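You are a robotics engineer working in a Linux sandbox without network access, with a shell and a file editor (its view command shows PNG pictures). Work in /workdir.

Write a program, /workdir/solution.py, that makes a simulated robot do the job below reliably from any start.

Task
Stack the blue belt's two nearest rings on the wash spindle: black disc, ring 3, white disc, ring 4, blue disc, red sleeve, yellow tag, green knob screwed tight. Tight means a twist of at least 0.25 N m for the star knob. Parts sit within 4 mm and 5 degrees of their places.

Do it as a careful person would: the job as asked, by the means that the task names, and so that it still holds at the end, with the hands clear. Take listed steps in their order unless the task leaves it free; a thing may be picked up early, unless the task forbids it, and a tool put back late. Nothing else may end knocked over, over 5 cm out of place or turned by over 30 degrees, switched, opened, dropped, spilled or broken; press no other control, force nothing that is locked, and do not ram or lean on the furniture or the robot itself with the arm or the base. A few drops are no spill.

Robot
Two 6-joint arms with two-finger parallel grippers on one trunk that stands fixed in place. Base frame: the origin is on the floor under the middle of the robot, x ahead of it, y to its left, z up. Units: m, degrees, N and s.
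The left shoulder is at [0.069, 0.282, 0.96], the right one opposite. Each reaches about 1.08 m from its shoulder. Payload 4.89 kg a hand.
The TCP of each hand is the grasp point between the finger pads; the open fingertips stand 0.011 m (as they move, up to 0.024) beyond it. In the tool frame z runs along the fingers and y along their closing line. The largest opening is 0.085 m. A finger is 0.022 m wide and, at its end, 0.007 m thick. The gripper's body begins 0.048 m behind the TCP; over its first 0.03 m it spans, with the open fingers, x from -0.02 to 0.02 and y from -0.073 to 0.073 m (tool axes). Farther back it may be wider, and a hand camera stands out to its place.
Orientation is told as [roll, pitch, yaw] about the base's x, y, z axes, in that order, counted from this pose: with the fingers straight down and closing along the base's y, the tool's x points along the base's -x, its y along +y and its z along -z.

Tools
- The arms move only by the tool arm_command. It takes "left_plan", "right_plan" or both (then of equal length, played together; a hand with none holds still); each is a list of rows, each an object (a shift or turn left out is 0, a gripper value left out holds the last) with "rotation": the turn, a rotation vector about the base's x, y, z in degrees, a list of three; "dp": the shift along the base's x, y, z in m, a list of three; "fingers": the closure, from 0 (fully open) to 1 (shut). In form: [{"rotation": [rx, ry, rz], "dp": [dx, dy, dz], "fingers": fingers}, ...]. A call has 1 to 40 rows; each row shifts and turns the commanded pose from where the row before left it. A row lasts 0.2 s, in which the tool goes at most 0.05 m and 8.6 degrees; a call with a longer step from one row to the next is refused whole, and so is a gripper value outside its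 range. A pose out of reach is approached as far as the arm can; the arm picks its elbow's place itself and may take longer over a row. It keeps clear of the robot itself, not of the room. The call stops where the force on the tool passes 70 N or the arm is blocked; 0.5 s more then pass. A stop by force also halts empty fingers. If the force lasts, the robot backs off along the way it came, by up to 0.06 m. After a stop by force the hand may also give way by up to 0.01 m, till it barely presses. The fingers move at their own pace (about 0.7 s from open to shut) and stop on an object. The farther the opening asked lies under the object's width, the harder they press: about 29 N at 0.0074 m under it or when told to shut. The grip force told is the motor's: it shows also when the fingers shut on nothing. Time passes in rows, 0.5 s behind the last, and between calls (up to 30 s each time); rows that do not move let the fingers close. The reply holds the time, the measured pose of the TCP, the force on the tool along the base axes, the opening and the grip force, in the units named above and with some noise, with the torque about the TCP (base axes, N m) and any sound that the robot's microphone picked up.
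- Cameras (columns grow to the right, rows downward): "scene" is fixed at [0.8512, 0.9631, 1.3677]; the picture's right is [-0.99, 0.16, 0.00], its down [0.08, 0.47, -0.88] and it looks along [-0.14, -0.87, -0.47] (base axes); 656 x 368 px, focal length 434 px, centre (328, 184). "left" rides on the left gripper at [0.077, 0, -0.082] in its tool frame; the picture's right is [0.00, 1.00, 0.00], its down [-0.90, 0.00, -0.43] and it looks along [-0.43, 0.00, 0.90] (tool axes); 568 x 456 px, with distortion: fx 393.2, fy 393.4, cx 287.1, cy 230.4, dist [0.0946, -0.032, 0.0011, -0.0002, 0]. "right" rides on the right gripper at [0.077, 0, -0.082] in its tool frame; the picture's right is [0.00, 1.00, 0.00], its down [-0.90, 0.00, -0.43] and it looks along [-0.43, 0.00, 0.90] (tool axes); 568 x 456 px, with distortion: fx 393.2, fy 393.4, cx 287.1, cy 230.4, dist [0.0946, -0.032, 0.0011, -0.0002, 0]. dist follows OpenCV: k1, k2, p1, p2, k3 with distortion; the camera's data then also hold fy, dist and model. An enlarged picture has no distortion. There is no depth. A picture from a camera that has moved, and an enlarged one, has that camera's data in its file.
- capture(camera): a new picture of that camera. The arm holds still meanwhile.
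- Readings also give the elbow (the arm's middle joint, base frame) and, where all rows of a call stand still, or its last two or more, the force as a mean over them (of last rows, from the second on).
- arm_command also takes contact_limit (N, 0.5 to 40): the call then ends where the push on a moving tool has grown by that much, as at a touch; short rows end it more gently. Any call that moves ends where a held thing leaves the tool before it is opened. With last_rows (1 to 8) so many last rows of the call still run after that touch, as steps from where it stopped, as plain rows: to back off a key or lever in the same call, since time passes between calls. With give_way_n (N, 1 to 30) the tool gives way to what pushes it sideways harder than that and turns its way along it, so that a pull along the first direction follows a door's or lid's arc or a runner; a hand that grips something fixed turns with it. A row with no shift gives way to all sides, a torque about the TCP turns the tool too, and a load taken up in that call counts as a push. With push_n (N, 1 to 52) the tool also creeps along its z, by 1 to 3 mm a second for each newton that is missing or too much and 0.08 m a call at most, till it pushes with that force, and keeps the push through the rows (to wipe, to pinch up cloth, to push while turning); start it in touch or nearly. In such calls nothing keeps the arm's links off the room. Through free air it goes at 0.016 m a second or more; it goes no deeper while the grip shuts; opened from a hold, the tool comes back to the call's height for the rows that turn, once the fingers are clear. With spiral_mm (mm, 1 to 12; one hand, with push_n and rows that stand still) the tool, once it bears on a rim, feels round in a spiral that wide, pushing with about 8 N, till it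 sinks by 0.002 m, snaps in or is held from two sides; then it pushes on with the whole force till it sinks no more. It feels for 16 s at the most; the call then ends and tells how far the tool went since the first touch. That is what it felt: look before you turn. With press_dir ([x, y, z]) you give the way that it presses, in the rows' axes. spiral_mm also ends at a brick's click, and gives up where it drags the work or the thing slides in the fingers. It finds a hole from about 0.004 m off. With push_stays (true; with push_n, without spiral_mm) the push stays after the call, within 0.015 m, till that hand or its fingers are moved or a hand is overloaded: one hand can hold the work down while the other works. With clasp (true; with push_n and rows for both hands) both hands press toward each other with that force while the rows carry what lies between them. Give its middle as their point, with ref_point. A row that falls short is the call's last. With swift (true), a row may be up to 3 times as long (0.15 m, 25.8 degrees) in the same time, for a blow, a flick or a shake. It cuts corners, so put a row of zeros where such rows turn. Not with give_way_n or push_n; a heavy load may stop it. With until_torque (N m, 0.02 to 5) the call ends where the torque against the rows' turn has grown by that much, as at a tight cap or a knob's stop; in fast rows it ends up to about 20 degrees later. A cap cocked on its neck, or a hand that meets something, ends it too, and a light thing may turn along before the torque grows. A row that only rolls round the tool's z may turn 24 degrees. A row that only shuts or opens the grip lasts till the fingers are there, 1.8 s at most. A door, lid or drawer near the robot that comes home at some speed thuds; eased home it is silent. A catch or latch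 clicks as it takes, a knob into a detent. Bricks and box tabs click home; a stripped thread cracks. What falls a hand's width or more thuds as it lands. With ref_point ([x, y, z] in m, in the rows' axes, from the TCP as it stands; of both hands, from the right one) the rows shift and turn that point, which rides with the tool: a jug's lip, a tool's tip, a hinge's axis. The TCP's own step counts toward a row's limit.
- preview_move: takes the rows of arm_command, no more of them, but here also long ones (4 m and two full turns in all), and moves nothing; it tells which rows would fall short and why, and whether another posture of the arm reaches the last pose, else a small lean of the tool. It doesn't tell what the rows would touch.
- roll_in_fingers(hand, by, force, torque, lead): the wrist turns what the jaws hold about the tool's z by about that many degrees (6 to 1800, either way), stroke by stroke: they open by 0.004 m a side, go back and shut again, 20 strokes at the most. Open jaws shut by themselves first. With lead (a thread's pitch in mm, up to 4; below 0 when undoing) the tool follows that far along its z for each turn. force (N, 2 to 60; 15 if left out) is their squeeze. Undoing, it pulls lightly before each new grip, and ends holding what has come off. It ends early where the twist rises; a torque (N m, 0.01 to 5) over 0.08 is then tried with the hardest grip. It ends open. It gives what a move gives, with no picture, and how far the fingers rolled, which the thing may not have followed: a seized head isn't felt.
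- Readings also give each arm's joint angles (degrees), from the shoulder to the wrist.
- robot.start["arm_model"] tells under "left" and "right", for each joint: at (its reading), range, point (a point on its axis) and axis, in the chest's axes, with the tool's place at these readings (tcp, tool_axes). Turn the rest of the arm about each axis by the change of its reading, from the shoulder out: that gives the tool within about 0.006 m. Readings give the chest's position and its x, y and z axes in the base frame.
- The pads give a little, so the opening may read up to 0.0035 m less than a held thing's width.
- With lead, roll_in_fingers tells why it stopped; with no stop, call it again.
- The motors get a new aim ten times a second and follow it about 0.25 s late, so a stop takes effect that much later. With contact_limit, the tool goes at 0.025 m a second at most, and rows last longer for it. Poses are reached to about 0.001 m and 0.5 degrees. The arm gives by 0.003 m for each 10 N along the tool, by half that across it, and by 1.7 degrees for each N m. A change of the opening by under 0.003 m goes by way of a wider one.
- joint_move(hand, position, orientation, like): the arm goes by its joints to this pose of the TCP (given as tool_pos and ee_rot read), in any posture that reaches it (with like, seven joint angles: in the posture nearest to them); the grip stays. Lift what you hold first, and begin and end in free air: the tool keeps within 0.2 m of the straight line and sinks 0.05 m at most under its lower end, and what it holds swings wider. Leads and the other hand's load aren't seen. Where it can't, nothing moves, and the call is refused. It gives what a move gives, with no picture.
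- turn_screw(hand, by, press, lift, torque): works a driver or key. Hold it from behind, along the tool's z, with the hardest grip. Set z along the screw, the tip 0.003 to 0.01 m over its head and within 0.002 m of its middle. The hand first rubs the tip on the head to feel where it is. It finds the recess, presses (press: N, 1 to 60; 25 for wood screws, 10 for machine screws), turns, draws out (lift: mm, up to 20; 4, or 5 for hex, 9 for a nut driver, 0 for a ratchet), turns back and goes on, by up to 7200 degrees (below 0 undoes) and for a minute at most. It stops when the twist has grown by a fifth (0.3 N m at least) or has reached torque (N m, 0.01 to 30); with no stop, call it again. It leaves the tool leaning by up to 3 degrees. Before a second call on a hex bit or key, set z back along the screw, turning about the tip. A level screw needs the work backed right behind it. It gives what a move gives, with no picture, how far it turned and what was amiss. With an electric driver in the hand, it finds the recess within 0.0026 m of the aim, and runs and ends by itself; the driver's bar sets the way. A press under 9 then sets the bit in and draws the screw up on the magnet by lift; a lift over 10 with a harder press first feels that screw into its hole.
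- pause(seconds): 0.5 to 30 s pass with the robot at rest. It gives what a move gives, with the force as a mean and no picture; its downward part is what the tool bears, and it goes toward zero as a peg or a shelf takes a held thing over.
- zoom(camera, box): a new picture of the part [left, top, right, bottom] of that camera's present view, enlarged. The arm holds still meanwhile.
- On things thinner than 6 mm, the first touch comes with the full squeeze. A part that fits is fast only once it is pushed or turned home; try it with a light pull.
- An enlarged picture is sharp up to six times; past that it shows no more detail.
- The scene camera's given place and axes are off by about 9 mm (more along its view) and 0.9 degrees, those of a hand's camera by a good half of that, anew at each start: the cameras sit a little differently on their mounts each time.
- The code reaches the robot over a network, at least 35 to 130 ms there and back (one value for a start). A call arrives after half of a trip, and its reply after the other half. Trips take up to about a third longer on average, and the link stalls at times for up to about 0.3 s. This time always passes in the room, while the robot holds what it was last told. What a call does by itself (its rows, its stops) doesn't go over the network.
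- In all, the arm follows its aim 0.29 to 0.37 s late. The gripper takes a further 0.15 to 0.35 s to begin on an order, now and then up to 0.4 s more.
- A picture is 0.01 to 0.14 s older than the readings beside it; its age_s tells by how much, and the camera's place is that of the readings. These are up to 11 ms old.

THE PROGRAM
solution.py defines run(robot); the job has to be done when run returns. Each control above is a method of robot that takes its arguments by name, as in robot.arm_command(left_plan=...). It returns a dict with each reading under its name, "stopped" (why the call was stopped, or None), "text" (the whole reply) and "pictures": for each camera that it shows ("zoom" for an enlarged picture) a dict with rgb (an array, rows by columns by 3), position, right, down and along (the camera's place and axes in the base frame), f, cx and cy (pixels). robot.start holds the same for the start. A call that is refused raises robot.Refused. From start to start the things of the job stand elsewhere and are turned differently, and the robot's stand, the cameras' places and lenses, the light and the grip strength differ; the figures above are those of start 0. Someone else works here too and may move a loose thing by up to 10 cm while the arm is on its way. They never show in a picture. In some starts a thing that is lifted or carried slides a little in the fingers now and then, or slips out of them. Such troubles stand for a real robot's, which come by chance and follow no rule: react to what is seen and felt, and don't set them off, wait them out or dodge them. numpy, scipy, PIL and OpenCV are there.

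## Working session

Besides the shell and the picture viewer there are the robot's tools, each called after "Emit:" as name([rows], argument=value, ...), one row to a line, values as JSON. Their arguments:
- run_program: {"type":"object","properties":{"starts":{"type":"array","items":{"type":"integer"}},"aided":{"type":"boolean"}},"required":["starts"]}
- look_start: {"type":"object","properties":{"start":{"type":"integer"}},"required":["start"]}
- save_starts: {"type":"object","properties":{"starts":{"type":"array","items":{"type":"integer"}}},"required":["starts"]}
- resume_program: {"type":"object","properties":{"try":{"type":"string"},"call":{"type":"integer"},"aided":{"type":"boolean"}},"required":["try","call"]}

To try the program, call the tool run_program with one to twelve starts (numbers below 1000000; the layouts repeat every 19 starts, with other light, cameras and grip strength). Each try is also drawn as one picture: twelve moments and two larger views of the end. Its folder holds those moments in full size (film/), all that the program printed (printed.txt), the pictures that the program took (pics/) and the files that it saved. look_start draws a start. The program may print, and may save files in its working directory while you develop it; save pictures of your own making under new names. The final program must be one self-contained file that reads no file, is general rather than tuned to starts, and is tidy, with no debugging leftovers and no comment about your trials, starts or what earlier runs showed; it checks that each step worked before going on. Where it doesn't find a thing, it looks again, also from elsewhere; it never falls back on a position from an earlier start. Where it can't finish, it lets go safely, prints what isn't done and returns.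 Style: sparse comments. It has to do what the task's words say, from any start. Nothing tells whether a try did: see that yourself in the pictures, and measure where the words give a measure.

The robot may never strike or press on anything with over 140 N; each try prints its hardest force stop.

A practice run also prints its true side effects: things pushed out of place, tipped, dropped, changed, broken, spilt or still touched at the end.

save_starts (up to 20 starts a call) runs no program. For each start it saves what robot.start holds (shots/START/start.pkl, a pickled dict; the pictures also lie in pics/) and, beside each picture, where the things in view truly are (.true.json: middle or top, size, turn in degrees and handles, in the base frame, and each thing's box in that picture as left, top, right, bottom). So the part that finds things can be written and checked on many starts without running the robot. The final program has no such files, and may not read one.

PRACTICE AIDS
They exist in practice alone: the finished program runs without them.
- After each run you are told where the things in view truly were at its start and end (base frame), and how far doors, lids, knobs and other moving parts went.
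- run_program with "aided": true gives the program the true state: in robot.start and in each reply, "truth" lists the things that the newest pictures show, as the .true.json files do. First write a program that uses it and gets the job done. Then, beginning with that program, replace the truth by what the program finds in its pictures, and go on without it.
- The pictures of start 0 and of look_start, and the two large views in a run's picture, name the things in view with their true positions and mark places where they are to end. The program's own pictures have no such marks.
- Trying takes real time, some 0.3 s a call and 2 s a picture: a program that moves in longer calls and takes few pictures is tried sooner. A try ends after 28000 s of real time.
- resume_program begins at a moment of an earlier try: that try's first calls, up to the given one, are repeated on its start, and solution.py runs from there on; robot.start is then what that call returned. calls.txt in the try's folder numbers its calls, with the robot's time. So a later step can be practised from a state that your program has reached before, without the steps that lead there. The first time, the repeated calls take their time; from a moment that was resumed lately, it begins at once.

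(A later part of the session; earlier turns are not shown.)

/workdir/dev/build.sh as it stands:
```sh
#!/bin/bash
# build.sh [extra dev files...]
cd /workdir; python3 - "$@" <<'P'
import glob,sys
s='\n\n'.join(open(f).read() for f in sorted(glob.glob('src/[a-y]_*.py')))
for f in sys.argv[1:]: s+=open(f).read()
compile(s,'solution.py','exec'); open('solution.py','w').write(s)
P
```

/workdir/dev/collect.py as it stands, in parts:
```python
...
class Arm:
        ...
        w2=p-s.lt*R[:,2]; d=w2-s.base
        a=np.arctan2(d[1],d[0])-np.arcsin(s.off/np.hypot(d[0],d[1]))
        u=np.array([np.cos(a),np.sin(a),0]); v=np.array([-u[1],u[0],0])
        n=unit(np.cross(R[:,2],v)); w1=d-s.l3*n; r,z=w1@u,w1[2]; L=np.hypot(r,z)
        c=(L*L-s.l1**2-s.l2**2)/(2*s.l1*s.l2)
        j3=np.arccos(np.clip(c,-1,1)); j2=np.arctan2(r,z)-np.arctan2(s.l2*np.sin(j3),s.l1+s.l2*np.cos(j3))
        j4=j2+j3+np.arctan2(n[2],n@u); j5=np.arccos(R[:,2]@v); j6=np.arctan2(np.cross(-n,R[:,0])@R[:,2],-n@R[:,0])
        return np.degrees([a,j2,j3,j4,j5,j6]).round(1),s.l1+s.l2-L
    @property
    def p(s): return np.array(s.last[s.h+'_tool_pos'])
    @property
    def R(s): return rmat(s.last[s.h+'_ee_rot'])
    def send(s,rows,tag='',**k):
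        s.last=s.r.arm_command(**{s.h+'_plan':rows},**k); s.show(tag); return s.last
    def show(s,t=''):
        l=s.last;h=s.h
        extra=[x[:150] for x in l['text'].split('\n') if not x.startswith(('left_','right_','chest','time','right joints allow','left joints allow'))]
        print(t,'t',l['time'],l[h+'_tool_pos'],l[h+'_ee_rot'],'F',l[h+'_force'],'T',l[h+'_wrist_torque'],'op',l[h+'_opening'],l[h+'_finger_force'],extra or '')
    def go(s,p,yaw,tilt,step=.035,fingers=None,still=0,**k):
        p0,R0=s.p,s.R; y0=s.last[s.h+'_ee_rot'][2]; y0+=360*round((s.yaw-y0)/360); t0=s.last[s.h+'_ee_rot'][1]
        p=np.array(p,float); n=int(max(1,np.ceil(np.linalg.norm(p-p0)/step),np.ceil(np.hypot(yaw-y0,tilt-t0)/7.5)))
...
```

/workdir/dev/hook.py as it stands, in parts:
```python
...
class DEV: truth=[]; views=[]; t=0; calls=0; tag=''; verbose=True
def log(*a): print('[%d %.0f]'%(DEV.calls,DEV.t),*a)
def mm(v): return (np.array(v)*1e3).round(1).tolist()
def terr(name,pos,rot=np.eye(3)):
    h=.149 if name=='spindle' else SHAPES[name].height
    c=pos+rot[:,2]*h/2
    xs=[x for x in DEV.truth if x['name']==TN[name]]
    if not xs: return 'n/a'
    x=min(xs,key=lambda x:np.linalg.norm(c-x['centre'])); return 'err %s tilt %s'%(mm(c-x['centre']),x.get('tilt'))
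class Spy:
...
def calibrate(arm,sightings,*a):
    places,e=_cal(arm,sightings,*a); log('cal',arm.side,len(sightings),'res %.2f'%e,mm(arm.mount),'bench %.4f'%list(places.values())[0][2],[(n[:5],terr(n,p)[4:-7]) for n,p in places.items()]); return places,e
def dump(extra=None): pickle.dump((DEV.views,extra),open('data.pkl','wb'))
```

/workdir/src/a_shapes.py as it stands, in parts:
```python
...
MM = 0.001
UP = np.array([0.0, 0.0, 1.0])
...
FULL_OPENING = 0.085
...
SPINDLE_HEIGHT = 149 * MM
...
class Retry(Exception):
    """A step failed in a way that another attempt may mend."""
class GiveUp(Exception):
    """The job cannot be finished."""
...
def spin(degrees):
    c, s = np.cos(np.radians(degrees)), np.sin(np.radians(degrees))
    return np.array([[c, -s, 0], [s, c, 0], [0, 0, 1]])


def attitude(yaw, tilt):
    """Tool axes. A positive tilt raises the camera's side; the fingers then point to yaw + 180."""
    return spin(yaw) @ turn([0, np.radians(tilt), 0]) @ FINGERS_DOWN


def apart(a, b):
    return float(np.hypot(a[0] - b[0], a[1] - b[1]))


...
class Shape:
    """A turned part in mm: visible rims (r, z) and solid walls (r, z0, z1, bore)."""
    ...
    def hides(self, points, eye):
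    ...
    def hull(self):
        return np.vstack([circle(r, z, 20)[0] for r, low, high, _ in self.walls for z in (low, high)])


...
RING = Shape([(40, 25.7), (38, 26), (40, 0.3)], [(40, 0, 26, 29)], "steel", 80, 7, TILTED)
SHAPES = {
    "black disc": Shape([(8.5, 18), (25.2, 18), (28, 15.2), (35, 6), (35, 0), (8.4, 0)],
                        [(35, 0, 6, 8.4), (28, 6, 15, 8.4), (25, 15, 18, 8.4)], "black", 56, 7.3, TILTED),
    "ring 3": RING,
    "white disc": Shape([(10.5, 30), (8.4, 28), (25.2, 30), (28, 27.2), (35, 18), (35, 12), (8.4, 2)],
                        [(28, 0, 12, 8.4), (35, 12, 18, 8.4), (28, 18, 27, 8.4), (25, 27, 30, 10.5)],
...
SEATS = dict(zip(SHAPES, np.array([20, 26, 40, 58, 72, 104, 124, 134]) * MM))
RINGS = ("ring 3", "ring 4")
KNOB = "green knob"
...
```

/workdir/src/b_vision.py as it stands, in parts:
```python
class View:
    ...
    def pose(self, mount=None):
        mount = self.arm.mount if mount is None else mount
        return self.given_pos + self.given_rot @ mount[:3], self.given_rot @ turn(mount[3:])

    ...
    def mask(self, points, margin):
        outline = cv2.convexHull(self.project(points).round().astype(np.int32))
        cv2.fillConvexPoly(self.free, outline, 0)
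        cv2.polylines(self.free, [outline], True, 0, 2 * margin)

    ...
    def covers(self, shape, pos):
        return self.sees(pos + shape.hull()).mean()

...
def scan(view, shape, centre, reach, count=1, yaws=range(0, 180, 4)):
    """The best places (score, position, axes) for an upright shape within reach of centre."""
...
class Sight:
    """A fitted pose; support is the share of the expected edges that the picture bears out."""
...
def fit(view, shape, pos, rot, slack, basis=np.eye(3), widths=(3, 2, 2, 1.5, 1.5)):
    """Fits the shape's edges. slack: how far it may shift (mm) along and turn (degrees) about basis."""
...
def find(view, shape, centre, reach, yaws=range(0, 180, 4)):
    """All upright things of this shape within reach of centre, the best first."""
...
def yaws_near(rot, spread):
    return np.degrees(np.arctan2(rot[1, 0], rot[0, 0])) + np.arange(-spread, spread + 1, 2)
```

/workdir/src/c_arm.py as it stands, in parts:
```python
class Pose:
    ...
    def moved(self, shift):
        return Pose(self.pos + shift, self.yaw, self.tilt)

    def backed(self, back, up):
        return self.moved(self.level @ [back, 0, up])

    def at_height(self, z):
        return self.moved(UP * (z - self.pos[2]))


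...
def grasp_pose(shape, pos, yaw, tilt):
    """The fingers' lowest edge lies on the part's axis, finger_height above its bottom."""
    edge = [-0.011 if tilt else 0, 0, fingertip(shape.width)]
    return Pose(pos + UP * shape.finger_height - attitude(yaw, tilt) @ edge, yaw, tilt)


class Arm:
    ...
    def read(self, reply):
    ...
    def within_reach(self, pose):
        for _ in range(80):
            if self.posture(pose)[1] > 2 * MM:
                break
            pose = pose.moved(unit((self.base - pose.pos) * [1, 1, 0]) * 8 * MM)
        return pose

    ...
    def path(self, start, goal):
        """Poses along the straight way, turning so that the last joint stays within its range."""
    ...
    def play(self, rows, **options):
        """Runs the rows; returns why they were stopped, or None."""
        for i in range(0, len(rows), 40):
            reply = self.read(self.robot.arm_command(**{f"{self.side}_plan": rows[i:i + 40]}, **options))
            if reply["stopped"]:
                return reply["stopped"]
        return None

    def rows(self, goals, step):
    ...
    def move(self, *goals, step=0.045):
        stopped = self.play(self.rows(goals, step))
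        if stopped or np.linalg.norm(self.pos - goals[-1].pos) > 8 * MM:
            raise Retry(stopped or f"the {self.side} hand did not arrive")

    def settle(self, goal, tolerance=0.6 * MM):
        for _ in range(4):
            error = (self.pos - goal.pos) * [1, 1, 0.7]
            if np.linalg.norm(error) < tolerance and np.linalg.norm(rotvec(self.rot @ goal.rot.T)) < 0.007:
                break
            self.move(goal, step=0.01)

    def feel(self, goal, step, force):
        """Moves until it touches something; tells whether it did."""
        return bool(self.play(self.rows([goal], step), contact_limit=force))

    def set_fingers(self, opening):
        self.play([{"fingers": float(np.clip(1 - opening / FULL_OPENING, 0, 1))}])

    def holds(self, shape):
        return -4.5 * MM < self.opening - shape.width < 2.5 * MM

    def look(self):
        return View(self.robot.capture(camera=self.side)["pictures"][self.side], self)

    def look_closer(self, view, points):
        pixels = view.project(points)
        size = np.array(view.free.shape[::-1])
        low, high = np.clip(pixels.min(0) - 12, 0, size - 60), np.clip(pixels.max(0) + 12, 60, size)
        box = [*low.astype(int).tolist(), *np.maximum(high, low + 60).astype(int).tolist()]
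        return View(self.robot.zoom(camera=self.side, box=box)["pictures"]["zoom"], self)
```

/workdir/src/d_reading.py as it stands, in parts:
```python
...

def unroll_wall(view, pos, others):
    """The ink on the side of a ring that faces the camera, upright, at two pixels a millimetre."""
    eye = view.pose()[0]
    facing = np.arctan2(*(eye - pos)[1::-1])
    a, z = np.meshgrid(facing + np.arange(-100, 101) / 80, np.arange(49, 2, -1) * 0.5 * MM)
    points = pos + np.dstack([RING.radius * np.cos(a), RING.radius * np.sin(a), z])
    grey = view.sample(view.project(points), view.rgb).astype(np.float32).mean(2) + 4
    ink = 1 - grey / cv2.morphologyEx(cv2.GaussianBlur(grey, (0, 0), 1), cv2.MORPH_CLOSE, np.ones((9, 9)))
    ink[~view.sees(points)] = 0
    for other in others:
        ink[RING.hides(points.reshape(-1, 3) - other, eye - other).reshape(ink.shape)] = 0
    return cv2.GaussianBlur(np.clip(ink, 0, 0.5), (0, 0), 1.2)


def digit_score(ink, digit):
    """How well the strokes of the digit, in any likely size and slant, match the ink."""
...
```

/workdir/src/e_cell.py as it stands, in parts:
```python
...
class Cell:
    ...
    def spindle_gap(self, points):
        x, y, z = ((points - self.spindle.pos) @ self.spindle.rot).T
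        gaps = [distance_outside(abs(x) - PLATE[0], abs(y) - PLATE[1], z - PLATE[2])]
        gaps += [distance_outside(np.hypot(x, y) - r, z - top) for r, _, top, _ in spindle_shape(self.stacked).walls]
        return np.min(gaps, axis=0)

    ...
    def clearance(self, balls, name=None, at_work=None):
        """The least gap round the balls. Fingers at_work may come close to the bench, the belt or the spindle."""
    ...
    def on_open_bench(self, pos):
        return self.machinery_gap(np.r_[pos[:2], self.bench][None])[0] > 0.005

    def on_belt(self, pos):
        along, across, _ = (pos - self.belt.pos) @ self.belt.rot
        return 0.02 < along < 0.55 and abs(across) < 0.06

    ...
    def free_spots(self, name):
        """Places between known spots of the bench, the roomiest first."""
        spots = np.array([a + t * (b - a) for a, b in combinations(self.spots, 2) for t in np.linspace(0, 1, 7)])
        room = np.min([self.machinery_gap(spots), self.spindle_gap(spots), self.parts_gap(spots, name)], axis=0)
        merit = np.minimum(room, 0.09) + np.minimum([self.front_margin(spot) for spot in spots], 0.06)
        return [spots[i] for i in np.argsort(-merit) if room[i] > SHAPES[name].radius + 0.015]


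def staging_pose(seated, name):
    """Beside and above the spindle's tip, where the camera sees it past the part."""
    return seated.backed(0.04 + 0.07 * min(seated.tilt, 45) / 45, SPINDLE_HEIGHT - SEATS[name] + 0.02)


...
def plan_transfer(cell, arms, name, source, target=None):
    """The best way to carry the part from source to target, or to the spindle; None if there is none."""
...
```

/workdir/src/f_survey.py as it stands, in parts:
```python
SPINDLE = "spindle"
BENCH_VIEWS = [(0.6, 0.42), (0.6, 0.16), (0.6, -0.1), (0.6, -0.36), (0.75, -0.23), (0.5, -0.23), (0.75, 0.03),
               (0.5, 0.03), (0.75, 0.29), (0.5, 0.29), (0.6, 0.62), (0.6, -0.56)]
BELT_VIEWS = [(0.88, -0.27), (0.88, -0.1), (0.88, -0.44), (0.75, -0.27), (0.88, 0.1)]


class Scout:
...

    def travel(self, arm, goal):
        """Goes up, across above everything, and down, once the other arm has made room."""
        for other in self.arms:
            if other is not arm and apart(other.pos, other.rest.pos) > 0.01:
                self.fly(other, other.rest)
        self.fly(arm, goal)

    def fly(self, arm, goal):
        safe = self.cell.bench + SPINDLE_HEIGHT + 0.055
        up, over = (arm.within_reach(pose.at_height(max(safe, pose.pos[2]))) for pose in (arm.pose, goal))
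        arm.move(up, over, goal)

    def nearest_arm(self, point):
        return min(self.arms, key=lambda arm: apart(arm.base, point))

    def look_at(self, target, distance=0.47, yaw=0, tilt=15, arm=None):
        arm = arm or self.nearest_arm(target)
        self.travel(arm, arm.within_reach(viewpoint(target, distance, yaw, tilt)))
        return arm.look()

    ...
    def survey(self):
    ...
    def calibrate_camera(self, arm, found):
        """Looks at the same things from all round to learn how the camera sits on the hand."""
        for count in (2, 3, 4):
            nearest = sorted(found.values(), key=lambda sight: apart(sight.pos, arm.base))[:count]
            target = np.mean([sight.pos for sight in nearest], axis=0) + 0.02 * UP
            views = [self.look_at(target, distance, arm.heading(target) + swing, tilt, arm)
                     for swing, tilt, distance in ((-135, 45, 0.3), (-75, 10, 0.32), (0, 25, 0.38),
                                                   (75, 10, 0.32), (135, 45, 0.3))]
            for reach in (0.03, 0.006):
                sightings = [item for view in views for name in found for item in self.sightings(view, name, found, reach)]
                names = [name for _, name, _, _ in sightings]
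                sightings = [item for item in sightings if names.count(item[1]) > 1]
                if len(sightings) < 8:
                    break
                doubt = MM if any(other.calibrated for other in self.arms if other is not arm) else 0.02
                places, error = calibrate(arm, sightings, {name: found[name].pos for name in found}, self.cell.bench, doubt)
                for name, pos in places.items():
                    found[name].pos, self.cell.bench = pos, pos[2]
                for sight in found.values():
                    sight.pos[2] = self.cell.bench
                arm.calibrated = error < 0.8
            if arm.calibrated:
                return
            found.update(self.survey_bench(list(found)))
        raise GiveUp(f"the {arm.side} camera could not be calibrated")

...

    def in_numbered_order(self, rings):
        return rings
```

```bash
cd /workdir; python3 - <<'E'
s=open('src/f_survey.py').read()
s=s.replace('''BELT_VIEWS = [(0.88, -0.27), (0.88, -0.1), (0.88, -0.44), (0.75, -0.27), (0.88, 0.1)]
''','''BELT_VIEWS = [(0.8, -0.27), (0.92, -0.27), (0.7, -0.27), (0.8, -0.1), (0.8, -0.44), (0.8, 0.1)]
# Swing from the arm's heading, tilt, distance, and how far the aim lies back and aside.
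CALIBRATION_VIEWS = [(-135, 50, 0.32, 0.03, 0.09), (-120, 45, 0.31, 0.03, -0.09), (-70, -15, 0.36, 0, 0),
                     (0, 25, 0.45, 0.04, 0.12), (0, 25, 0.3, 0.03, -0.08), (70, -15, 0.36, 0, 0),
                     (120, 45, 0.31, 0.03, 0.09), (135, 50, 0.32, 0.03, -0.09)]
''')
s=s.replace('''            views = [self.look_at(target, distance, arm.heading(target) + swing, tilt, arm)
                     for swing, tilt, distance in ((-135, 45, 0.3), (-75, 10, 0.32), (0, 25, 0.38),
                                                   (75, 10, 0.32), (135, 45, 0.3))]
''','''            views = []
            for swing, tilt, distance, back, aside in CALIBRATION_VIEWS:
                yaw = arm.heading(target) + swing
                views.append(self.look_at(target + spin(yaw) @ [back, aside, 0], distance, yaw, tilt, arm))
''')
s=s.replace("if len(sightings) < 8:","if len(sightings) < 10:")
s=s[:s.index("    def in_numbered_order")]+'''    def in_numbered_order(self, rings):
        """Reads the numbers on the rings' sides; one of them settles both."""
        for yaw, index in product((0, 55, -55, 100, -100), (0, 1)):
            ring, other = rings[index], rings[1 - index]
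            view = self.look_at(ring.pos, 0.33, yaw, -12)
            view = view.arm.look_closer(view, ring.pos + RING.hull())
            sight = fit(view, RING, ring.pos, ring.rot, (3, 3, 0.5, 0, 0, 0), widths=(10, 6, 4, 3))
            scores = [digit_score(unroll_wall(view, sight.pos, other.pos), name) for name in RINGS]
            if max(scores) > 0.78 and max(scores) - min(scores) > 0.1:
                return (ring, other) if scores[0] > scores[1] else (other, ring)
        print("The rings' numbers could not be read; they are taken in their order on the belt.")
        return rings

    def refresh(self, view, target):
        """Notes the things that have moved. Returns the names of those seen and whether any has moved."""
        cell, seen, changed = self.cell, set(), False
        for name, known in [(SPINDLE, cell.spindle), *cell.parts.items()]:
            shape = self.shape(name)
            sights = find(view, shape, known.pos, 0.01, yaws_near(known.rot, 4))
            if not sights:
                sights = self.search_view(view, name, target)
            if sights:
                seen.add(name)
                if apart(sights[0].pos, known.pos) > 5 * MM or abs(sights[0].pos[2] - known.pos[2]) > 5 * MM:
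                    known.pos, known.rot, changed = sights[0].pos, sights[0].rot, True
        return seen, changed

    def search_view(self, view, name, target):
        cell, shape = self.cell, self.shape(name)
        sights = [sight for sight in find(view, shape, np.r_[target[:2], cell.bench], 0.22)
                  if cell.on_open_bench(sight.pos)]
        if name in RINGS:
            sights += [sight for sight in find(view, shape, np.r_[target[:2], cell.belt.pos[2]], 0.22)
                       if cell.on_belt(sight.pos)]
        others = [part.pos for other, part in cell.parts.items() if other != name and SHAPES[other] is shape]
        others += [] if name == SPINDLE else [cell.spindle.pos]
        return [sight for sight in sights if sight.support * view.covers(shape, sight.pos) > 0.5
                and all(apart(sight.pos, pos) > 0.04 for pos in others)]

    def locate(self, name):
        """Looks for a thing round where it was last seen, then all over the bench."""
        cell = self.cell
        last = (cell.spindle if name == SPINDLE else cell.parts[name]).pos
        heading = self.nearest_arm(last).heading(last)
        views = [(last, 0.4, heading + swing) for swing in (0, 70, -70)]
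        views += [(np.array([x, y, cell.bench]), 0.47, 0) for x, y in BENCH_VIEWS + BELT_VIEWS[:2]]
        for target, distance, yaw in views:
            if name in self.refresh(self.look_at(target, distance, yaw), target)[0]:
                return
        raise GiveUp(f"the {name} was not found again")
'''
open('src/f_survey.py','w').write(s)
s=open('src/d_reading.py').read()
s=s.replace("def unroll_wall(view, pos, others):","def unroll_wall(view, pos, other):").replace('''    for other in others:
        ink[RING.hides(points.reshape(-1, 3) - other, eye - other).reshape(ink.shape)] = 0
''','''    ink[RING.hides(points.reshape(-1, 3) - other, eye - other).reshape(ink.shape)] = 0
''')
open('src/d_reading.py','w').write(s)
s=open('src/c_arm.py').read()
s=s.replace("stopped = self.play(self.rows(goals, step))","stopped = self.play(self.rows(goals, step) + [{\"dp\": [0, 0, 0]}])")
open('src/c_arm.py','w').write(s)
E
cat > src/g_job.py <<'E'
TIGHT_TORQUE = 0.4
THREAD_PITCH = 1.5
SPINDLE_TIP = Shape([(4, 149), (5, 147.6), (7.9, 127.5)], [(4.9, 140, 148, 0)])


class Load:
    """A part in the fingers, in the tool's axes."""

    def __init__(self, arm, name, sight):
        self.arm, self.name, self.shape, self.origin = arm, name, SHAPES[name], sight.pos
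        self.note(sight)

    def note(self, sight):
        self.pos, self.rot = (sight.pos - self.arm.pos) @ self.arm.rot, self.arm.rot.T @ sight.rot

    @property
    def sight(self):
        return Sight(self.arm.pos + self.arm.rot @ self.pos, self.arm.rot @ self.rot)

    def pose_for(self, pos, yaw):
        """The tool pose that holds the part upright at pos."""
        tilt = np.degrees(np.arctan2(self.rot[0, 2], -self.rot[2, 2]))
        return Pose(pos - attitude(yaw, tilt) @ self.pos, yaw, tilt)

    def check(self):
        if not self.arm.holds(self.shape):
            raise Retry(f"the {self.name} left the fingers")

    def measure(self, view):
        """Finds how the part sits in the fingers now."""
        self.check()
        known, level = self.sight, self.arm.pose.level
        best = Sight(known.pos, known.rot)
        for sink in (None, 0, 4 * MM, 8 * MM):
            pos = known.pos if sink is None else scan(view, self.shape, known.pos - sink * UP, 0.012)[0][1]
            sight = fit(view, self.shape, pos, known.rot, (5, 2, 4, 0.1, 1, 0), level, (8, 6, 4, 3, 2, 2, 1.5))
            best = max(best, sight, key=lambda s: s.support)
            if best.support > 0.65:
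                break
        if best.support < 0.35:
            raise Retry(f"the {self.name} is not seen in the fingers")
        self.note(best)
        view.mask(best.pos + self.shape.hull() @ best.rot.T, 3)
        return best


class Job(Scout):
    def __init__(self, robot):
        super().__init__(robot)
        self.load, self.tight = None, False

    def stack(self, name):
        for _ in range(8):
            try:
                plan = plan_transfer(self.cell, self.arms, name, self.cell.parts[name].pos)
                if plan is None:
                    self.pass_across(name)
                elif self.take(plan, name):
                    self.set_on_spindle(plan)
                    return
            except Retry as trouble:
                print(f"Trying again: {trouble}.")
                self.recover(name)
        raise GiveUp(f"the {name} could not be set on the spindle")

    def pass_across(self, name):
        """Sets the part down where a hand that also reaches the spindle can take it."""
        cell = self.cell
        for spot in cell.free_spots(name)[:40]:
            plan = plan_transfer(cell, self.arms, name, cell.parts[name].pos, spot)
            if plan and plan_transfer(cell, self.arms, name, spot):
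                if self.take(plan, name):
                    self.set_down(spot, plan.set_yaw)
                return
        raise GiveUp(f"no hand can bring the {name} to the spindle")

    def take(self, plan, name):
        """Grips the part. Returns False if things have moved, so that the plan is out of date."""
        arm, shape, part = plan.arm, SHAPES[name], self.cell.parts[name]
        grasp = grasp_pose(shape, part.pos, plan.take_yaw, plan.tilt)
        self.travel(arm, arm.within_reach(grasp.at_height(self.safe_height)))
        arm.set_fingers(shape.span)
        if self.refresh(arm.look(), part.pos)[1]:
            return False
        for rise, step in ((shape.height - shape.finger_height + 0.015, 5 * MM), (0, 2.5 * MM)):
            if not rise:
                sights = find(arm.look(), shape, part.pos, 0.008)
                if not sights:
                    raise Retry(f"the {name} is not where it was")
                part.pos = sights[0].pos
                grasp = grasp_pose(shape, part.pos, plan.take_yaw, plan.tilt)
                arm.settle(grasp.at_height(arm.pos[2]), MM)
            if arm.feel(grasp.backed(0, rise), step, 6):
                raise Retry(f"the hand touched something on its way to the {name}")
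        arm.settle(grasp, 0.8 * MM)
        arm.set_fingers(0)
        self.load = Load(arm, name, part)
        self.load.pos[1] = 0
        self.load.check()
        return True

    def carry(self, goal):
        """Carries the load no higher than it must be."""
        cell, load, arm = self.cell, self.load, self.load.arm
        start = arm.pose
        for height in np.arange(start.pos[2] + 0.035, self.safe_height + 0.04, 0.015):
            up, over = (arm.within_reach(pose.at_height(height)) for pose in (start, goal))
            way = [up, *arm.path(up, over)]
            balls = np.vstack([np.vstack([arm.balls(pose, load.shape.width), np.c_[
                pose.pos + (load.pos + load.shape.hull() @ load.rot.T) @ pose.rot.T,
                np.zeros(len(load.shape.hull()))]]) for pose in way])
            if cell.clearance(balls, load.name) > 0.015 and (cell.spindle_gap(balls[:, :3]) - balls[:, 3]).min() > 0.04:
                break
        if arm.feel(start.backed(0, 0.025), 5 * MM, 15):
            raise Retry(f"the {load.name} did not come free")
        arm.move(up, over, goal, step=0.03)
        load.check()

    def set_down(self, pos, yaw):
        load, arm = self.load, self.load.arm
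        self.carry(load.pose_for(pos + 0.035 * UP, yaw))
        load.measure(arm.look())
        if not arm.feel(load.pose_for(pos + 6 * MM * UP, yaw), 4 * MM, 5):
            arm.feel(load.pose_for(pos - 3 * MM * UP, yaw), 1.5 * MM, 4)
        self.cell.parts[load.name].pos = np.r_[load.sight.pos[:2], pos[2]]
        self.release()

    def release(self):
        arm = self.load.arm
        arm.set_fingers(self.load.shape.span)
        self.load = None
        self.withdraw(arm)

    def withdraw(self, arm):
        arm.feel(arm.pose.backed(0, 0.03), 4 * MM, 10)
        arm.move(arm.within_reach(arm.pose.at_height(max(arm.pos[2], self.safe_height))))

    def set_on_spindle(self, plan):
        cell, load, arm = self.cell, self.load, self.load.arm
        name = load.name
        staging = staging_pose(load.pose_for(cell.seat(name), plan.set_yaw), name)
        self.carry(staging)
        view = arm.look()
        load.measure(view)
        self.measure_spindle(view)
        above = cell.spindle.pos + (SPINDLE_HEIGHT + 8 * MM) * UP
        hover = load.pose_for(above, plan.set_yaw)
        arm.move(hover.backed(0, 0.012), hover, step=0.025)
        self.aim(arm.look())
        self.lower(plan.set_yaw)
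        if name == KNOB:
            self.screw()
        self.release()
        self.confirm(name, arm, staging)

    def measure_spindle(self, view):
        spindle = self.cell.spindle
        sights = find(view, self.shape(SPINDLE), spindle.pos, 0.012, yaws_near(spindle.rot, 6))
        if not sights:
            raise Retry("the spindle is not where it was")
        spindle.pos, spindle.rot = sights[0].pos, sights[0].rot

    def aim(self, view):
        self.load.measure(view)

    def lower(self, yaw):
        """Lowers the load along the shaft until it bears on its seat, shifting it a little where it catches."""
        cell, load, arm = self.cell, self.load, self.load.arm
        seat = SPINDLE_HEIGHT - 4 * MM if load.name == KNOB else SEATS[load.name]
        offsets = [np.zeros(3)] * 2 + [spin(137 * i) @ [0.45 * MM * (i + 1) ** 0.6, 0, 0] for i in range(12)]
        for offset in offsets:
            height = load.sight.pos[2] - cell.bench
            arm.settle(load.pose_for(cell.spindle.pos + offset + height * UP, yaw))
            for level, step in ((max(SHOULDER_HEIGHT - 6 * MM, seat + 6 * MM), 2 * MM), (seat + 6 * MM, 4 * MM),
                                (seat - 6 * MM, 1.5 * MM)):
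                height = load.sight.pos[2] - cell.bench
                touched = height > level + MM and arm.feel(arm.pose.backed(0, level - height), step, 5)
                if touched:
                    break
            load.check()
            if not touched:
                raise Retry(f"the {load.name} met no seat")
            if load.sight.pos[2] - cell.bench < seat + 2 * MM:
                return
            arm.move(arm.pose.backed(0, 4 * MM), step=2 * MM)
        raise Retry(f"the {load.name} would not go down the spindle")

    def screw(self):
        arm = self.load.arm
        for _ in range(8):
            reply = arm.read(self.robot.roll_in_fingers(hand=arm.side, by=1800, force=15, torque=TIGHT_TORQUE,
                                                        lead=THREAD_PITCH))
            if "twist" in reply["text"]:
                self.tight = True
                return

    def confirm(self, name, arm, staging):
        cell = self.cell
        self.travel(arm, staging.backed(0, 0.02))
        view = arm.look()
        sight = fit(view, SHAPES[name], cell.seat(name), np.eye(3), (2, 2, 5, 0, 0, 0), widths=(6, 4, 3, 2, 1.5))
        if sight.support < 0.4 or abs(sight.pos[2] - cell.seat(name)[2]) > 3 * MM:
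            raise GiveUp(f"the {name} is not seen in its place")
        del cell.parts[name]
        cell.stacked += (name,)

    def recover(self, name):
        load = self.load
        if load and load.arm.holds(load.shape):
            if apart(load.sight.pos, self.cell.spindle.pos) < 0.03:
                load.arm.feel(load.arm.pose.at_height(self.safe_height - 0.02), 4 * MM, 15)
            self.set_down(load.origin, load.arm.pose.yaw)
        self.load = None
        for arm in self.arms:
            if arm.pos[2] < self.safe_height - 0.01:
                self.withdraw(arm)
            arm.set_fingers(FULL_OPENING)
        self.locate(SPINDLE)
        self.locate(name)

    def park(self):
        for arm in sorted(self.arms, key=lambda arm: arm.pos[2]):
            self.fly(arm, arm.rest)


def run(robot):
    job = Job(robot)
    try:
        job.survey()
        for name in SHAPES:
            job.stack(name)
    except (GiveUp, Retry) as trouble:
        print(f"Stopped: {trouble}.")
    job.park()
    print("Stacked:", job.cell.stacked, job.tight)
E
python3 - <<'E'
s=open('/workdir/src/f_survey.py').read()
s=s.replace('''    def travel(self''','''    @property
    def safe_height(self):
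        return self.cell.bench + SPINDLE_HEIGHT + 0.055

    def travel(self''',1).replace('''        safe = self.cell.bench + SPINDLE_HEIGHT + 0.055
''','').replace("max(safe, pose.pos[2])","max(self.safe_height, pose.pos[2])")
open('/workdir/src/f_survey.py','w').write(s)
s=open('/workdir/src/a_shapes.py').read()
s=s.replace("PLATE =","SHOULDER_HEIGHT = 128 * MM\nPLATE =",1)
open('/workdir/src/a_shapes.py','w').write(s)
E
cat > dev/x2.py <<'E'

def wrap(cls,name,before=None,after=None):
    f=getattr(cls,name)
    def g(s,*a,**k):
        if before: before(s,*a,**k)
        r=f(s,*a,**k)
        if after: after(s,r,*a,**k)
        return r
    setattr(cls,name,g)
def tag(t): DEV.tag=t
wrap(Job,'take',lambda s,p,n:(tag('take '+n),log('TAKE',n,p.arm.side,p.tilt,p.take_yaw,p.set_yaw)),lambda s,r,p,n:log('  took',r,terr(n,s.cell.parts[n].pos),p.arm.opening,p.arm.force.tolist()))
wrap(Job,'set_on_spindle',lambda s,p:tag('stage '+s.load.name))
wrap(Job,'set_down',lambda s,p,y:(tag('down '+s.load.name),log('SET DOWN',p.round(3))))
wrap(Job,'confirm',lambda s,n,*a:tag('confirm '+n))
wrap(Job,'recover',lambda s,n:tag('recover '+n))
wrap(Job,'measure_spindle',None,lambda s,r,v:(log('  spindle',mm(s.cell.spindle.pos),terr('spindle',s.cell.spindle.pos)),tag('hover '+s.load.name)))
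wrap(Load,'measure',lambda s,v:setattr(s,'_p',s.pos),lambda s,r,v:log('  load sup %.2f'%r.support,'shift',mm((s.pos-s._p)@s.arm.rot.T@s.arm.pose.level),'y %.1f'%(s.pos[1]*1e3),'tilt %.1f'%s.pose_for(np.zeros(3),0).tilt,terr(s.name,r.pos,r.rot)))
def _feel(s,r,goal,step,force):
    j=DEV.job
    if r and j.load: p=j.load.sight.pos; log('  touch h %.1f'%((p[2]-j.cell.bench)*1e3),'off',mm((p-j.cell.spindle.pos)[:2]),'F',s.force.tolist())
    elif r: log('  touch empty',s.pos,s.force)
wrap(Arm,'feel',None,_feel)
wrap(Job,'__init__',None,lambda s,r,rb:setattr(DEV,'job',s))
wrap(Scout,'in_numbered_order',lambda s,r:tag('digit'),lambda s,r,rs:log('rings',[mm(x.pos) for x in r]))
wrap(Scout,'refresh',None,lambda s,r,*a:r[1] and log('  refresh changed',{n:terr(n,p.pos) for n,p in [('spindle',s.cell.spindle),*s.cell.parts.items()]}))
_run=run
def run(robot):
    try: _run(Spy(robot))
    finally:
        c=DEV.job.cell; dump(dict(belt=c.belt and c.belt.pos,bench=c.bench,spindle=c.spindle and (c.spindle.pos,c.spindle.rot)))
E
sed -i "s/log('cal',arm.side,len(sightings),'res %.2f'%e,mm(arm.mount),'bench %.4f'%list(places.values())\[0\]\[2\],\[(n\[:5\],terr(n,p)\[4:-7\]) for n,p in places.items()\])/log('cal',arm.side,len(sightings),'res %.2f'%e,mm(arm.mount),'bench %.4f'%list(places.values())[0][2])/" dev/hook.py
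dev/build.sh dev/hook.py dev/x2.py
```

```text
(no output)
```

Emit:
run_program(starts=[0], aided=true)

```text
start 0: the program ran to its end; ended at 1299 s after 520 calls; force stops 0; side effects: none; picture: runs/011_start0/film.png
truly, at the start (base frame, m): wash spindle middle [0.756, -0.109, 0.874], turned 116.0 degrees; black disc middle [0.605, 0.231, 0.809], turned -125.0 degrees; white disc middle [0.688, 0.065, 0.815], turned -25.0 degrees; blue disc middle [0.738, 0.184, 0.816], turned 145.0 degrees; red sleeve middle [0.689, 0.284, 0.81], turned 128.0 degrees; yellow lot tag middle [0.673, 0.451, 0.805], turned -177.0 degrees; steel ring middle [0.938, -0.208, 0.893], turned -17.0 degrees; steel ring middle [1.045, -0.21, 0.893], turned -65.0 degrees; star knob middle [0.788, 0.357, 0.811], turned 154.0 degrees; bench scale tare button middle [0.874, 0.465, 0.819], slid to -0.0 (shut 0.0, open 0.002); steel ring middle [0.909, 0.343, 0.818], turned -90.0 degrees; gauge block drawer middle [0.753, 0.43, 0.687], slid to 0.0 (shut 0.0, open 0.36)
truly, at the end (base frame, m): wash spindle middle [0.757, -0.11, 0.874], turned 116.0 degrees; white disc middle [0.757, -0.11, 0.855], turned -43.0 degrees; blue disc middle [0.757, -0.11, 0.888], turned 119.0 degrees; red sleeve middle [0.757, -0.11, 0.914], turned 105.0 degrees; yellow lot tag middle [0.757, -0.11, 0.929], turned 134.0 degrees; steel ring middle [0.757, -0.109, 0.839], turned -12.0 degrees; steel ring middle [0.758, -0.11, 0.871], turned -60.0 degrees; star knob middle [0.757, -0.11, 0.945], turned 19.0 degrees
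truly, parts that move: bench scale tare button slides from 0 (shut) to 2 (open) mm: -0 at the start, -0 to -0 on the way, -0 at the end; gauge block drawer slides from 0 (shut) to 360 (open) mm: 0 at the start, 0 to 0 on the way, 0 at the end; demagnetiser pulse button slides from 0 (shut) to 4 (open) mm: -0 at the start, -0 to -0 on the way, -0 at the end; height gauge zero button slides from 0 (shut) to 4 (open) mm: -0 at the start, -0 to -0 on the way, -0 at the end; ramp roller turns from 0 (shut) to 360 (open) degrees: 0 at the start, 0 to 0 on the way, 0 at the end; ramp roller turns from 0 (shut) to 360 (open) degrees: 0 at the start, 0 to 0 on the way, 0 at the end; ramp roller turns from 0 (shut) to 360 (open) degrees: 0 at the start, 0 to 0 on the way, 0 at the end
9 786]   touch h 72.9 off [0.0, 0.5] F [0.0, 0.9, -1.3]
[384 793] TAKE red sleeve left 45 -120 -145
[393 817]   took True err [0.2, 0.1, -0.5] tilt 0 0.0269 [1.0, 0.6, 1.0]
[396 826]   load sup 0.81 shift [-0.2, -0.2, -0.3] y -0.2 tilt 44.3 err [-0.2, -0.0, -0.5] tilt 0
[396 826]   spindle [757.5, -109.8, 799.3] err [0.5, 0.2, -0.2] tilt 0
[398 829]   load sup 0.83 shift [0.0, -0.1, -0.2] y -0.3 tilt 44.2 err [-0.5, -0.1, -0.4] tilt 1
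[405 842]   touch h 104.1 off [0.0, -0.4] F [0.2, 0.0, 2.1]
[410 849] TAKE yellow tag left 45 125 75
[421 877]   took True err [0.1, 0.2, -0.4] tilt 0 0.0479 [-0.2, -0.7, -0.4]
[424 887]   load sup 0.75 shift [-0.1, 0.3, 0.2] y 0.3 tilt 44.9 err [-0.6, 0.2, -0.1] tilt 1
[424 887]   spindle [757.1, -110.2, 799.4] err [0.1, -0.2, -0.1] tilt 0
[426 889]   load sup 0.87 shift [0.1, 0.0, 0.1] y 0.4 tilt 45.0 err [-0.5, 0.6, -0.3] tilt 0
[428 895]   touch h 124.6 off [-0.4, 0.8] F [0.3, 0.4, 1.1]
[433 903] TAKE green knob left 0 150 115
[443 926]   took True err [-0.6, 1.0, -0.4] tilt 0 0.0397 [-0.8, 0.2, -0.5]
[446 935]   load sup 0.70 shift [0.9, 0.1, -0.3] y 0.1 tilt 0.6 err [-1.0, 1.4, -0.4] tilt 0
Trying again: the spindle is not where it was.
[446 935] SET DOWN [0.787 0.358 0.8  ]
[449 945]   load sup 0.87 shift [0.1, -0.3, 0.0] y -0.2 tilt 0.8 err [-0.4, 0.8, -0.8] tilt 1
[451 950]   touch h -0.1 off [30.9, 467.4] F [0.3, 0.3, 1.0]
[462 976] TAKE green knob left 0 150 115
[471 1000]   took True err [-0.2, 0.3, -0.4] tilt 0 0.0396 [-0.3, -0.1, 0.0]
[474 1010]   load sup 0.70 shift [1.0, -0.1, -0.1] y -0.1 tilt 0.5 err [-0.7, 0.5, -0.3] tilt 0
Trying again: the spindle is not where it was.
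[474 1010] SET DOWN [0.788 0.356 0.8  ]
[477 1020]   load sup 0.88 shift [0.1, -0.4, -0.1] y -0.4 tilt 0.7 err [-0.7, 0.7, -0.6] tilt 1
[479 1024]   touch h -0.1 off [29.8, 465.8] F [0.5, -0.5, 0.6]
[490 1051] TAKE green knob left 0 -145 -180
[499 1075]   took True err [-0.2, -0.3, -0.3] tilt 0 0.0397 [-0.5, 0.1, -0.9]
[502 1085]   load sup 0.85 shift [0.5, -0.1, -0.2] y -0.1 tilt 0.3 err [-0.9, 0.3, -0.3] tilt 1
[502 1085]   spindle [756.4, -109.8, 799.3] err [-0.6, 0.2, -0.2] tilt 0
[504 1087]   load sup 0.87 shift [-0.2, 0.2, 0.1] y 0.0 tilt 0.5 err [-0.8, -0.2, -0.5] tilt 1
[510 1096]   touch h 142.9 off [-0.4, -0.3] F [-0.5, -0.2, 1.0]
[513 1280]   ! roll_in_fingers the twist at the wrist rose to the torque asked for []
Stacked: ('black disc', 'ring 3', 'white disc', 'ring 4', 'blue disc', 'red sleeve', 'yellow tag', 'green knob') True
```

```bash
cd /workdir; head -75 runs/011_start0/printed.txt | cut -c1-170; awk '{print $4}' runs/011_start0/calls.txt | sort | uniq -c; ls -l --time-style=full-iso runs/011_start0/pics | awk '{print $7,$9}' | grep png | sed -n '1~12p'; ls -ld --time-style=full-iso runs/010*/ runs/010*/pics/000_scene.png runs/010*/data.pkl
```

```text
[34 78] cal left 35 res 0.08 [1.3, 1.3, 2.3, -7.8, 5.7, -1.8] bench 0.7999
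[34 78] cal left 33 res 0.09 [1.1, 1.4, 2.2, -7.3, 6.1, -2.2] bench 0.7999
[51 112] cal right 13 res 0.09 [-1.3, -0.1, -8.0, 4.9, -0.4, -1.5] bench 0.7994
[51 112] cal right 19 res 0.10 [-1.7, -0.4, -8.2, 4.2, 0.2, -0.6] bench 0.7995
[56 122] rings [[938.6, -208.0, 879.5], [1045.7, -210.5, 879.5]]
[56 122] TAKE black disc left 50 125 95
[65 150]   took True err [-0.3, 0.6, -0.4] tilt 0 0.0554 [0.4, -0.7, 3.4]
[68 157]   load sup 0.77 shift [-0.6, -0.2, 0.0] y -0.2 tilt 49.0 err [0.4, 0.7, 0.3] tilt 0
[68 157]   spindle [756.5, -109.5, 799.4] err [0.5, -0.5, -0.1] tilt 0
[70 160]   load sup 0.71 shift [0.3, 0.3, 0.4] y 0.1 tilt 48.9 err [-0.5, 0.7, 0.4] tilt 1
[75 169]   touch h 125.8 off [0.4, 0.1] F [-0.9, -0.1, 0.6]
[81 182]   touch h 27.1 off [-0.1, 0.8] F [-0.8, 0.5, -1.1]
[87 189]   touch h 29.3 off [0.0, 0.3] F [-2.9, 3.6, -3.8]
[93 198]   touch h 20.8 off [-0.3, 0.4] F [-1.3, 0.2, 0.2]
[98 206] TAKE ring 3 right 45 150 155
[110 234]   took True err [0.5, 0.1, -0.8] tilt 0 0.0801 [0.4, 0.0, 0.5]
[113 241]   load sup 0.96 shift [0.3, -0.1, -0.3] y -0.1 tilt 45.1 err [-0.1, -0.5, -1.7] tilt 0
Trying again: the spindle is not where it was.
[113 241] SET DOWN [ 0.938 -0.208  0.879]
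[116 248]   load sup 0.87 shift [-0.1, -0.0, -0.0] y -0.1 tilt 45.1 err [0.8, -0.1, -0.8] tilt 0
[118 253]   touch h 79.3 off [181.9, -97.7] F [-1.3, 0.6, -2.9]
[127 269] TAKE ring 3 right 45 155 155
[136 290]   took True err [0.4, -0.3, -0.8] tilt 0 0.0797 [2.7, -0.1, 2.4]
[139 298]   load sup 0.96 shift [-0.0, -0.3, -0.2] y -0.3 tilt 45.1 err [0.5, 0.3, -1.0] tilt 0
[139 298]   spindle [757.4, -109.6, 799.4] err [0.4, 0.4, -0.1] tilt 0
[141 300]   load sup 0.96 shift [-0.0, 0.1, -0.0] y -0.1 tilt 45.1 err [0.8, 0.2, -0.4] tilt 0
[145 314]   touch h 25.5 off [-0.6, 0.9] F [-0.1, -0.6, -2.1]
[150 322] TAKE white disc right 45 -45 -60
[162 350]   took True err [0.1, 0.0, -0.5] tilt 0 0.0552 [0.0, -0.4, 0.5]
[165 358]   load sup 0.86 shift [0.4, 0.3, -0.2] y 0.3 tilt 44.5 err [-0.1, -0.1, -0.0] tilt 0
[165 358]   spindle [757.0, -110.0, 799.4] err [0.0, -0.0, -0.1] tilt 0
[167 361]   load sup 0.82 shift [0.3, 0.3, -0.3] y 0.6 tilt 44.6 err [0.9, 0.0, 0.1] tilt 1
[171 369]   touch h 124.4 off [0.1, 0.6] F [0.0, -0.1, -1.0]
[175 376]   touch h 108.8 off [0.2, 0.1] F [0.8, -0.2, -0.1]
[180 386]   touch h 40.2 off [0.6, -0.7] F [-0.5, 0.2, 0.8]
[185 394] TAKE ring 4 right 45 -135 -130
[193 411]   took True err [0.3, -0.4, -0.7] tilt 0 0.0801 [0.4, 0.5, 1.4]
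[196 418]   load sup 0.93 shift [-0.4, 0.1, -0.2] y 0.1 tilt 45.0 err [0.0, 0.3, -0.7] tilt 0
[196 418]   spindle [757.1, -110.1, 799.4] err [0.1, -0.1, -0.1] tilt 0
[198 421]   load sup 0.95 shift [0.1, 0.2, -0.2] y 0.2 tilt 44.9 err [0.2, -0.1, -1.2] tilt 0
[202 433]   touch h 57.4 off [0.4, -0.1] F [-0.5, 0.5, -2.4]
[207 440] TAKE blue disc right 45 -115 -135
Trying again: the blue disc is not where it was.
[218 465]   refresh changed {'spindle': 'err [0.1, -0.1, -0.1] tilt 0', 'red sleeve': 'err [0.3, 0.1, -0.5] tilt 0', 'yellow tag': 'err [0.1, -0.1, -0.5] tilt 0', 'green 
[221 476] TAKE blue disc left 45 90 75
[229 497]   took True err [-0.5, 0.7, -0.8] tilt 0 0.0399 [-0.6, 0.3, 0.4]
[231 502]   ! arm_command stopped in row 11 (left hand): the held thing left the tool; the commanded pose is now the measured one ['heard: thud']
Trying again: stopped in row 11 (left hand): the held thing left the tool; the commanded pose is now the measured one.
[238 518]   refresh changed {'spindle': 'err [0.1, -0.1, -0.1] tilt 0', 'red sleeve': 'err [0.3, 0.1, -0.5] tilt 0', 'yellow tag': 'err [0.1, -0.1, -0.5] tilt 0', 'green 
[241 528] TAKE blue disc left 45 80 65
Trying again: the blue disc is not where it was.
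[256 569] TAKE blue disc left 45 80 65
[265 590]   took True err [-0.5, 0.5, -0.7] tilt 0 0.0384 [0.0, -0.8, 0.2]
[268 597]   load sup 0.85 shift [-0.1, 0.4, -0.3] y 0.4 tilt 44.0 err [0.2, 0.2, -1.1] tilt 0
[268 597]   spindle [756.7, -109.9, 799.4] err [-0.3, 0.1, -0.1] tilt 0
[270 599]   load sup 0.83 shift [0.0, 0.0, -0.0] y 0.4 tilt 43.7 err [0.4, 0.5, -0.6] tilt 1
[273 607]   touch h 112.8 off [0.2, -0.2] F [0.3, 1.3, -2.4]
[275 610]   touch h 98.0 off [-0.3, 0.6] F [0.5, 2.8, -3.6]
[278 614]   touch h 97.8 off [0.2, 0.4] F [-2.7, 0.9, -0.6]
[281 619]   touch h 94.0 off [0.2, 0.6] F [0.2, 1.8, -6.8]
[287 626]   touch h 99.3 off [0.5, 0.3] F [-0.2, 1.9, -2.2]
[292 633]   touch h 96.3 off [0.4, 0.5] F [-3.1, 1.7, -3.4]
[298 641]   touch h 98.2 off [-0.4, 0.7] F [2.1, 0.2, -2.2]
[304 649]   touch h 101.2 off [0.4, 0.5] F [-1.2, 1.2, -1.9]
[310 657]   touch h 97.5 off [0.0, 1.2] F [-1.0, -2.6, -2.3]
[316 664]   touch h 99.5 off [-0.1, 0.5] F [0.8, 0.7, -2.2]
[322 672]   touch h 102.2 off [0.9, 0.4] F [-5.3, 2.2, -3.4]
[328 680]   touch h 94.1 off [-0.3, 1.1] F [1.5, -0.2, -2.8]
[334 688]   touch h 96.9 off [0.2, 0.2] F [-1.9, 2.6, -0.3]
[340 696]   touch h 89.4 off [0.4, 1.5] F [-1.0, -3.6, -1.7]
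Trying again: the blue disc would not go down the spindle.
[342 700] SET DOWN [0.727 0.092 0.8  ]
[345 707]   load sup 0.79 shift [-0.9, -0.1, -0.3] y 0.4 tilt 42.1 err [-0.3, 1.1, -1.2] tilt 1
[347 712]   touch h -0.2 off [-31.0, 201.8] F [0.4, -0.9, 2.1]
[358 741] TAKE blue disc left 45 95 80
    415 arm_command
    101 capture
      3 roll_in_fingers
      1 zoom
00:00:00.000000000 000_left.png
00:00:00.000000000 035_left.png
00:00:00.000000000 067_right.png
00:00:00.000000000 144_right.png
00:00:00.000000000 221_right.png
00:00:00.000000000 279_right.png
00:00:00.000000000 406_left.png
00:00:00.000000000 466_left.png
00:00:00.000000000 528_left.png
drwxr-xr-x 4 agent agent     4096 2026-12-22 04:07:45.419822515 +0000 runs/010_start13/
-rw-r--r-- 1 agent agent  8902808 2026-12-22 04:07:36.665413603 +0000 runs/010_start13/data.pkl
-rw-r--r-- 1 agent agent   329542 1970-01-01 00:00:00.000000000 +0000 runs/010_start13/pics/000_scene.png
drwxr-xr-x 4 agent agent     4096 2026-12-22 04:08:22.803824302 +0000 runs/010_start18/
-rw-r--r-- 1 agent agent 11507848 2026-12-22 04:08:12.787823824 +0000 runs/010_start18/data.pkl
-rw-r--r-- 1 agent agent   353368 1970-01-01 00:00:00.000000000 +0000 runs/010_start18/pics/000_scene.png
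```

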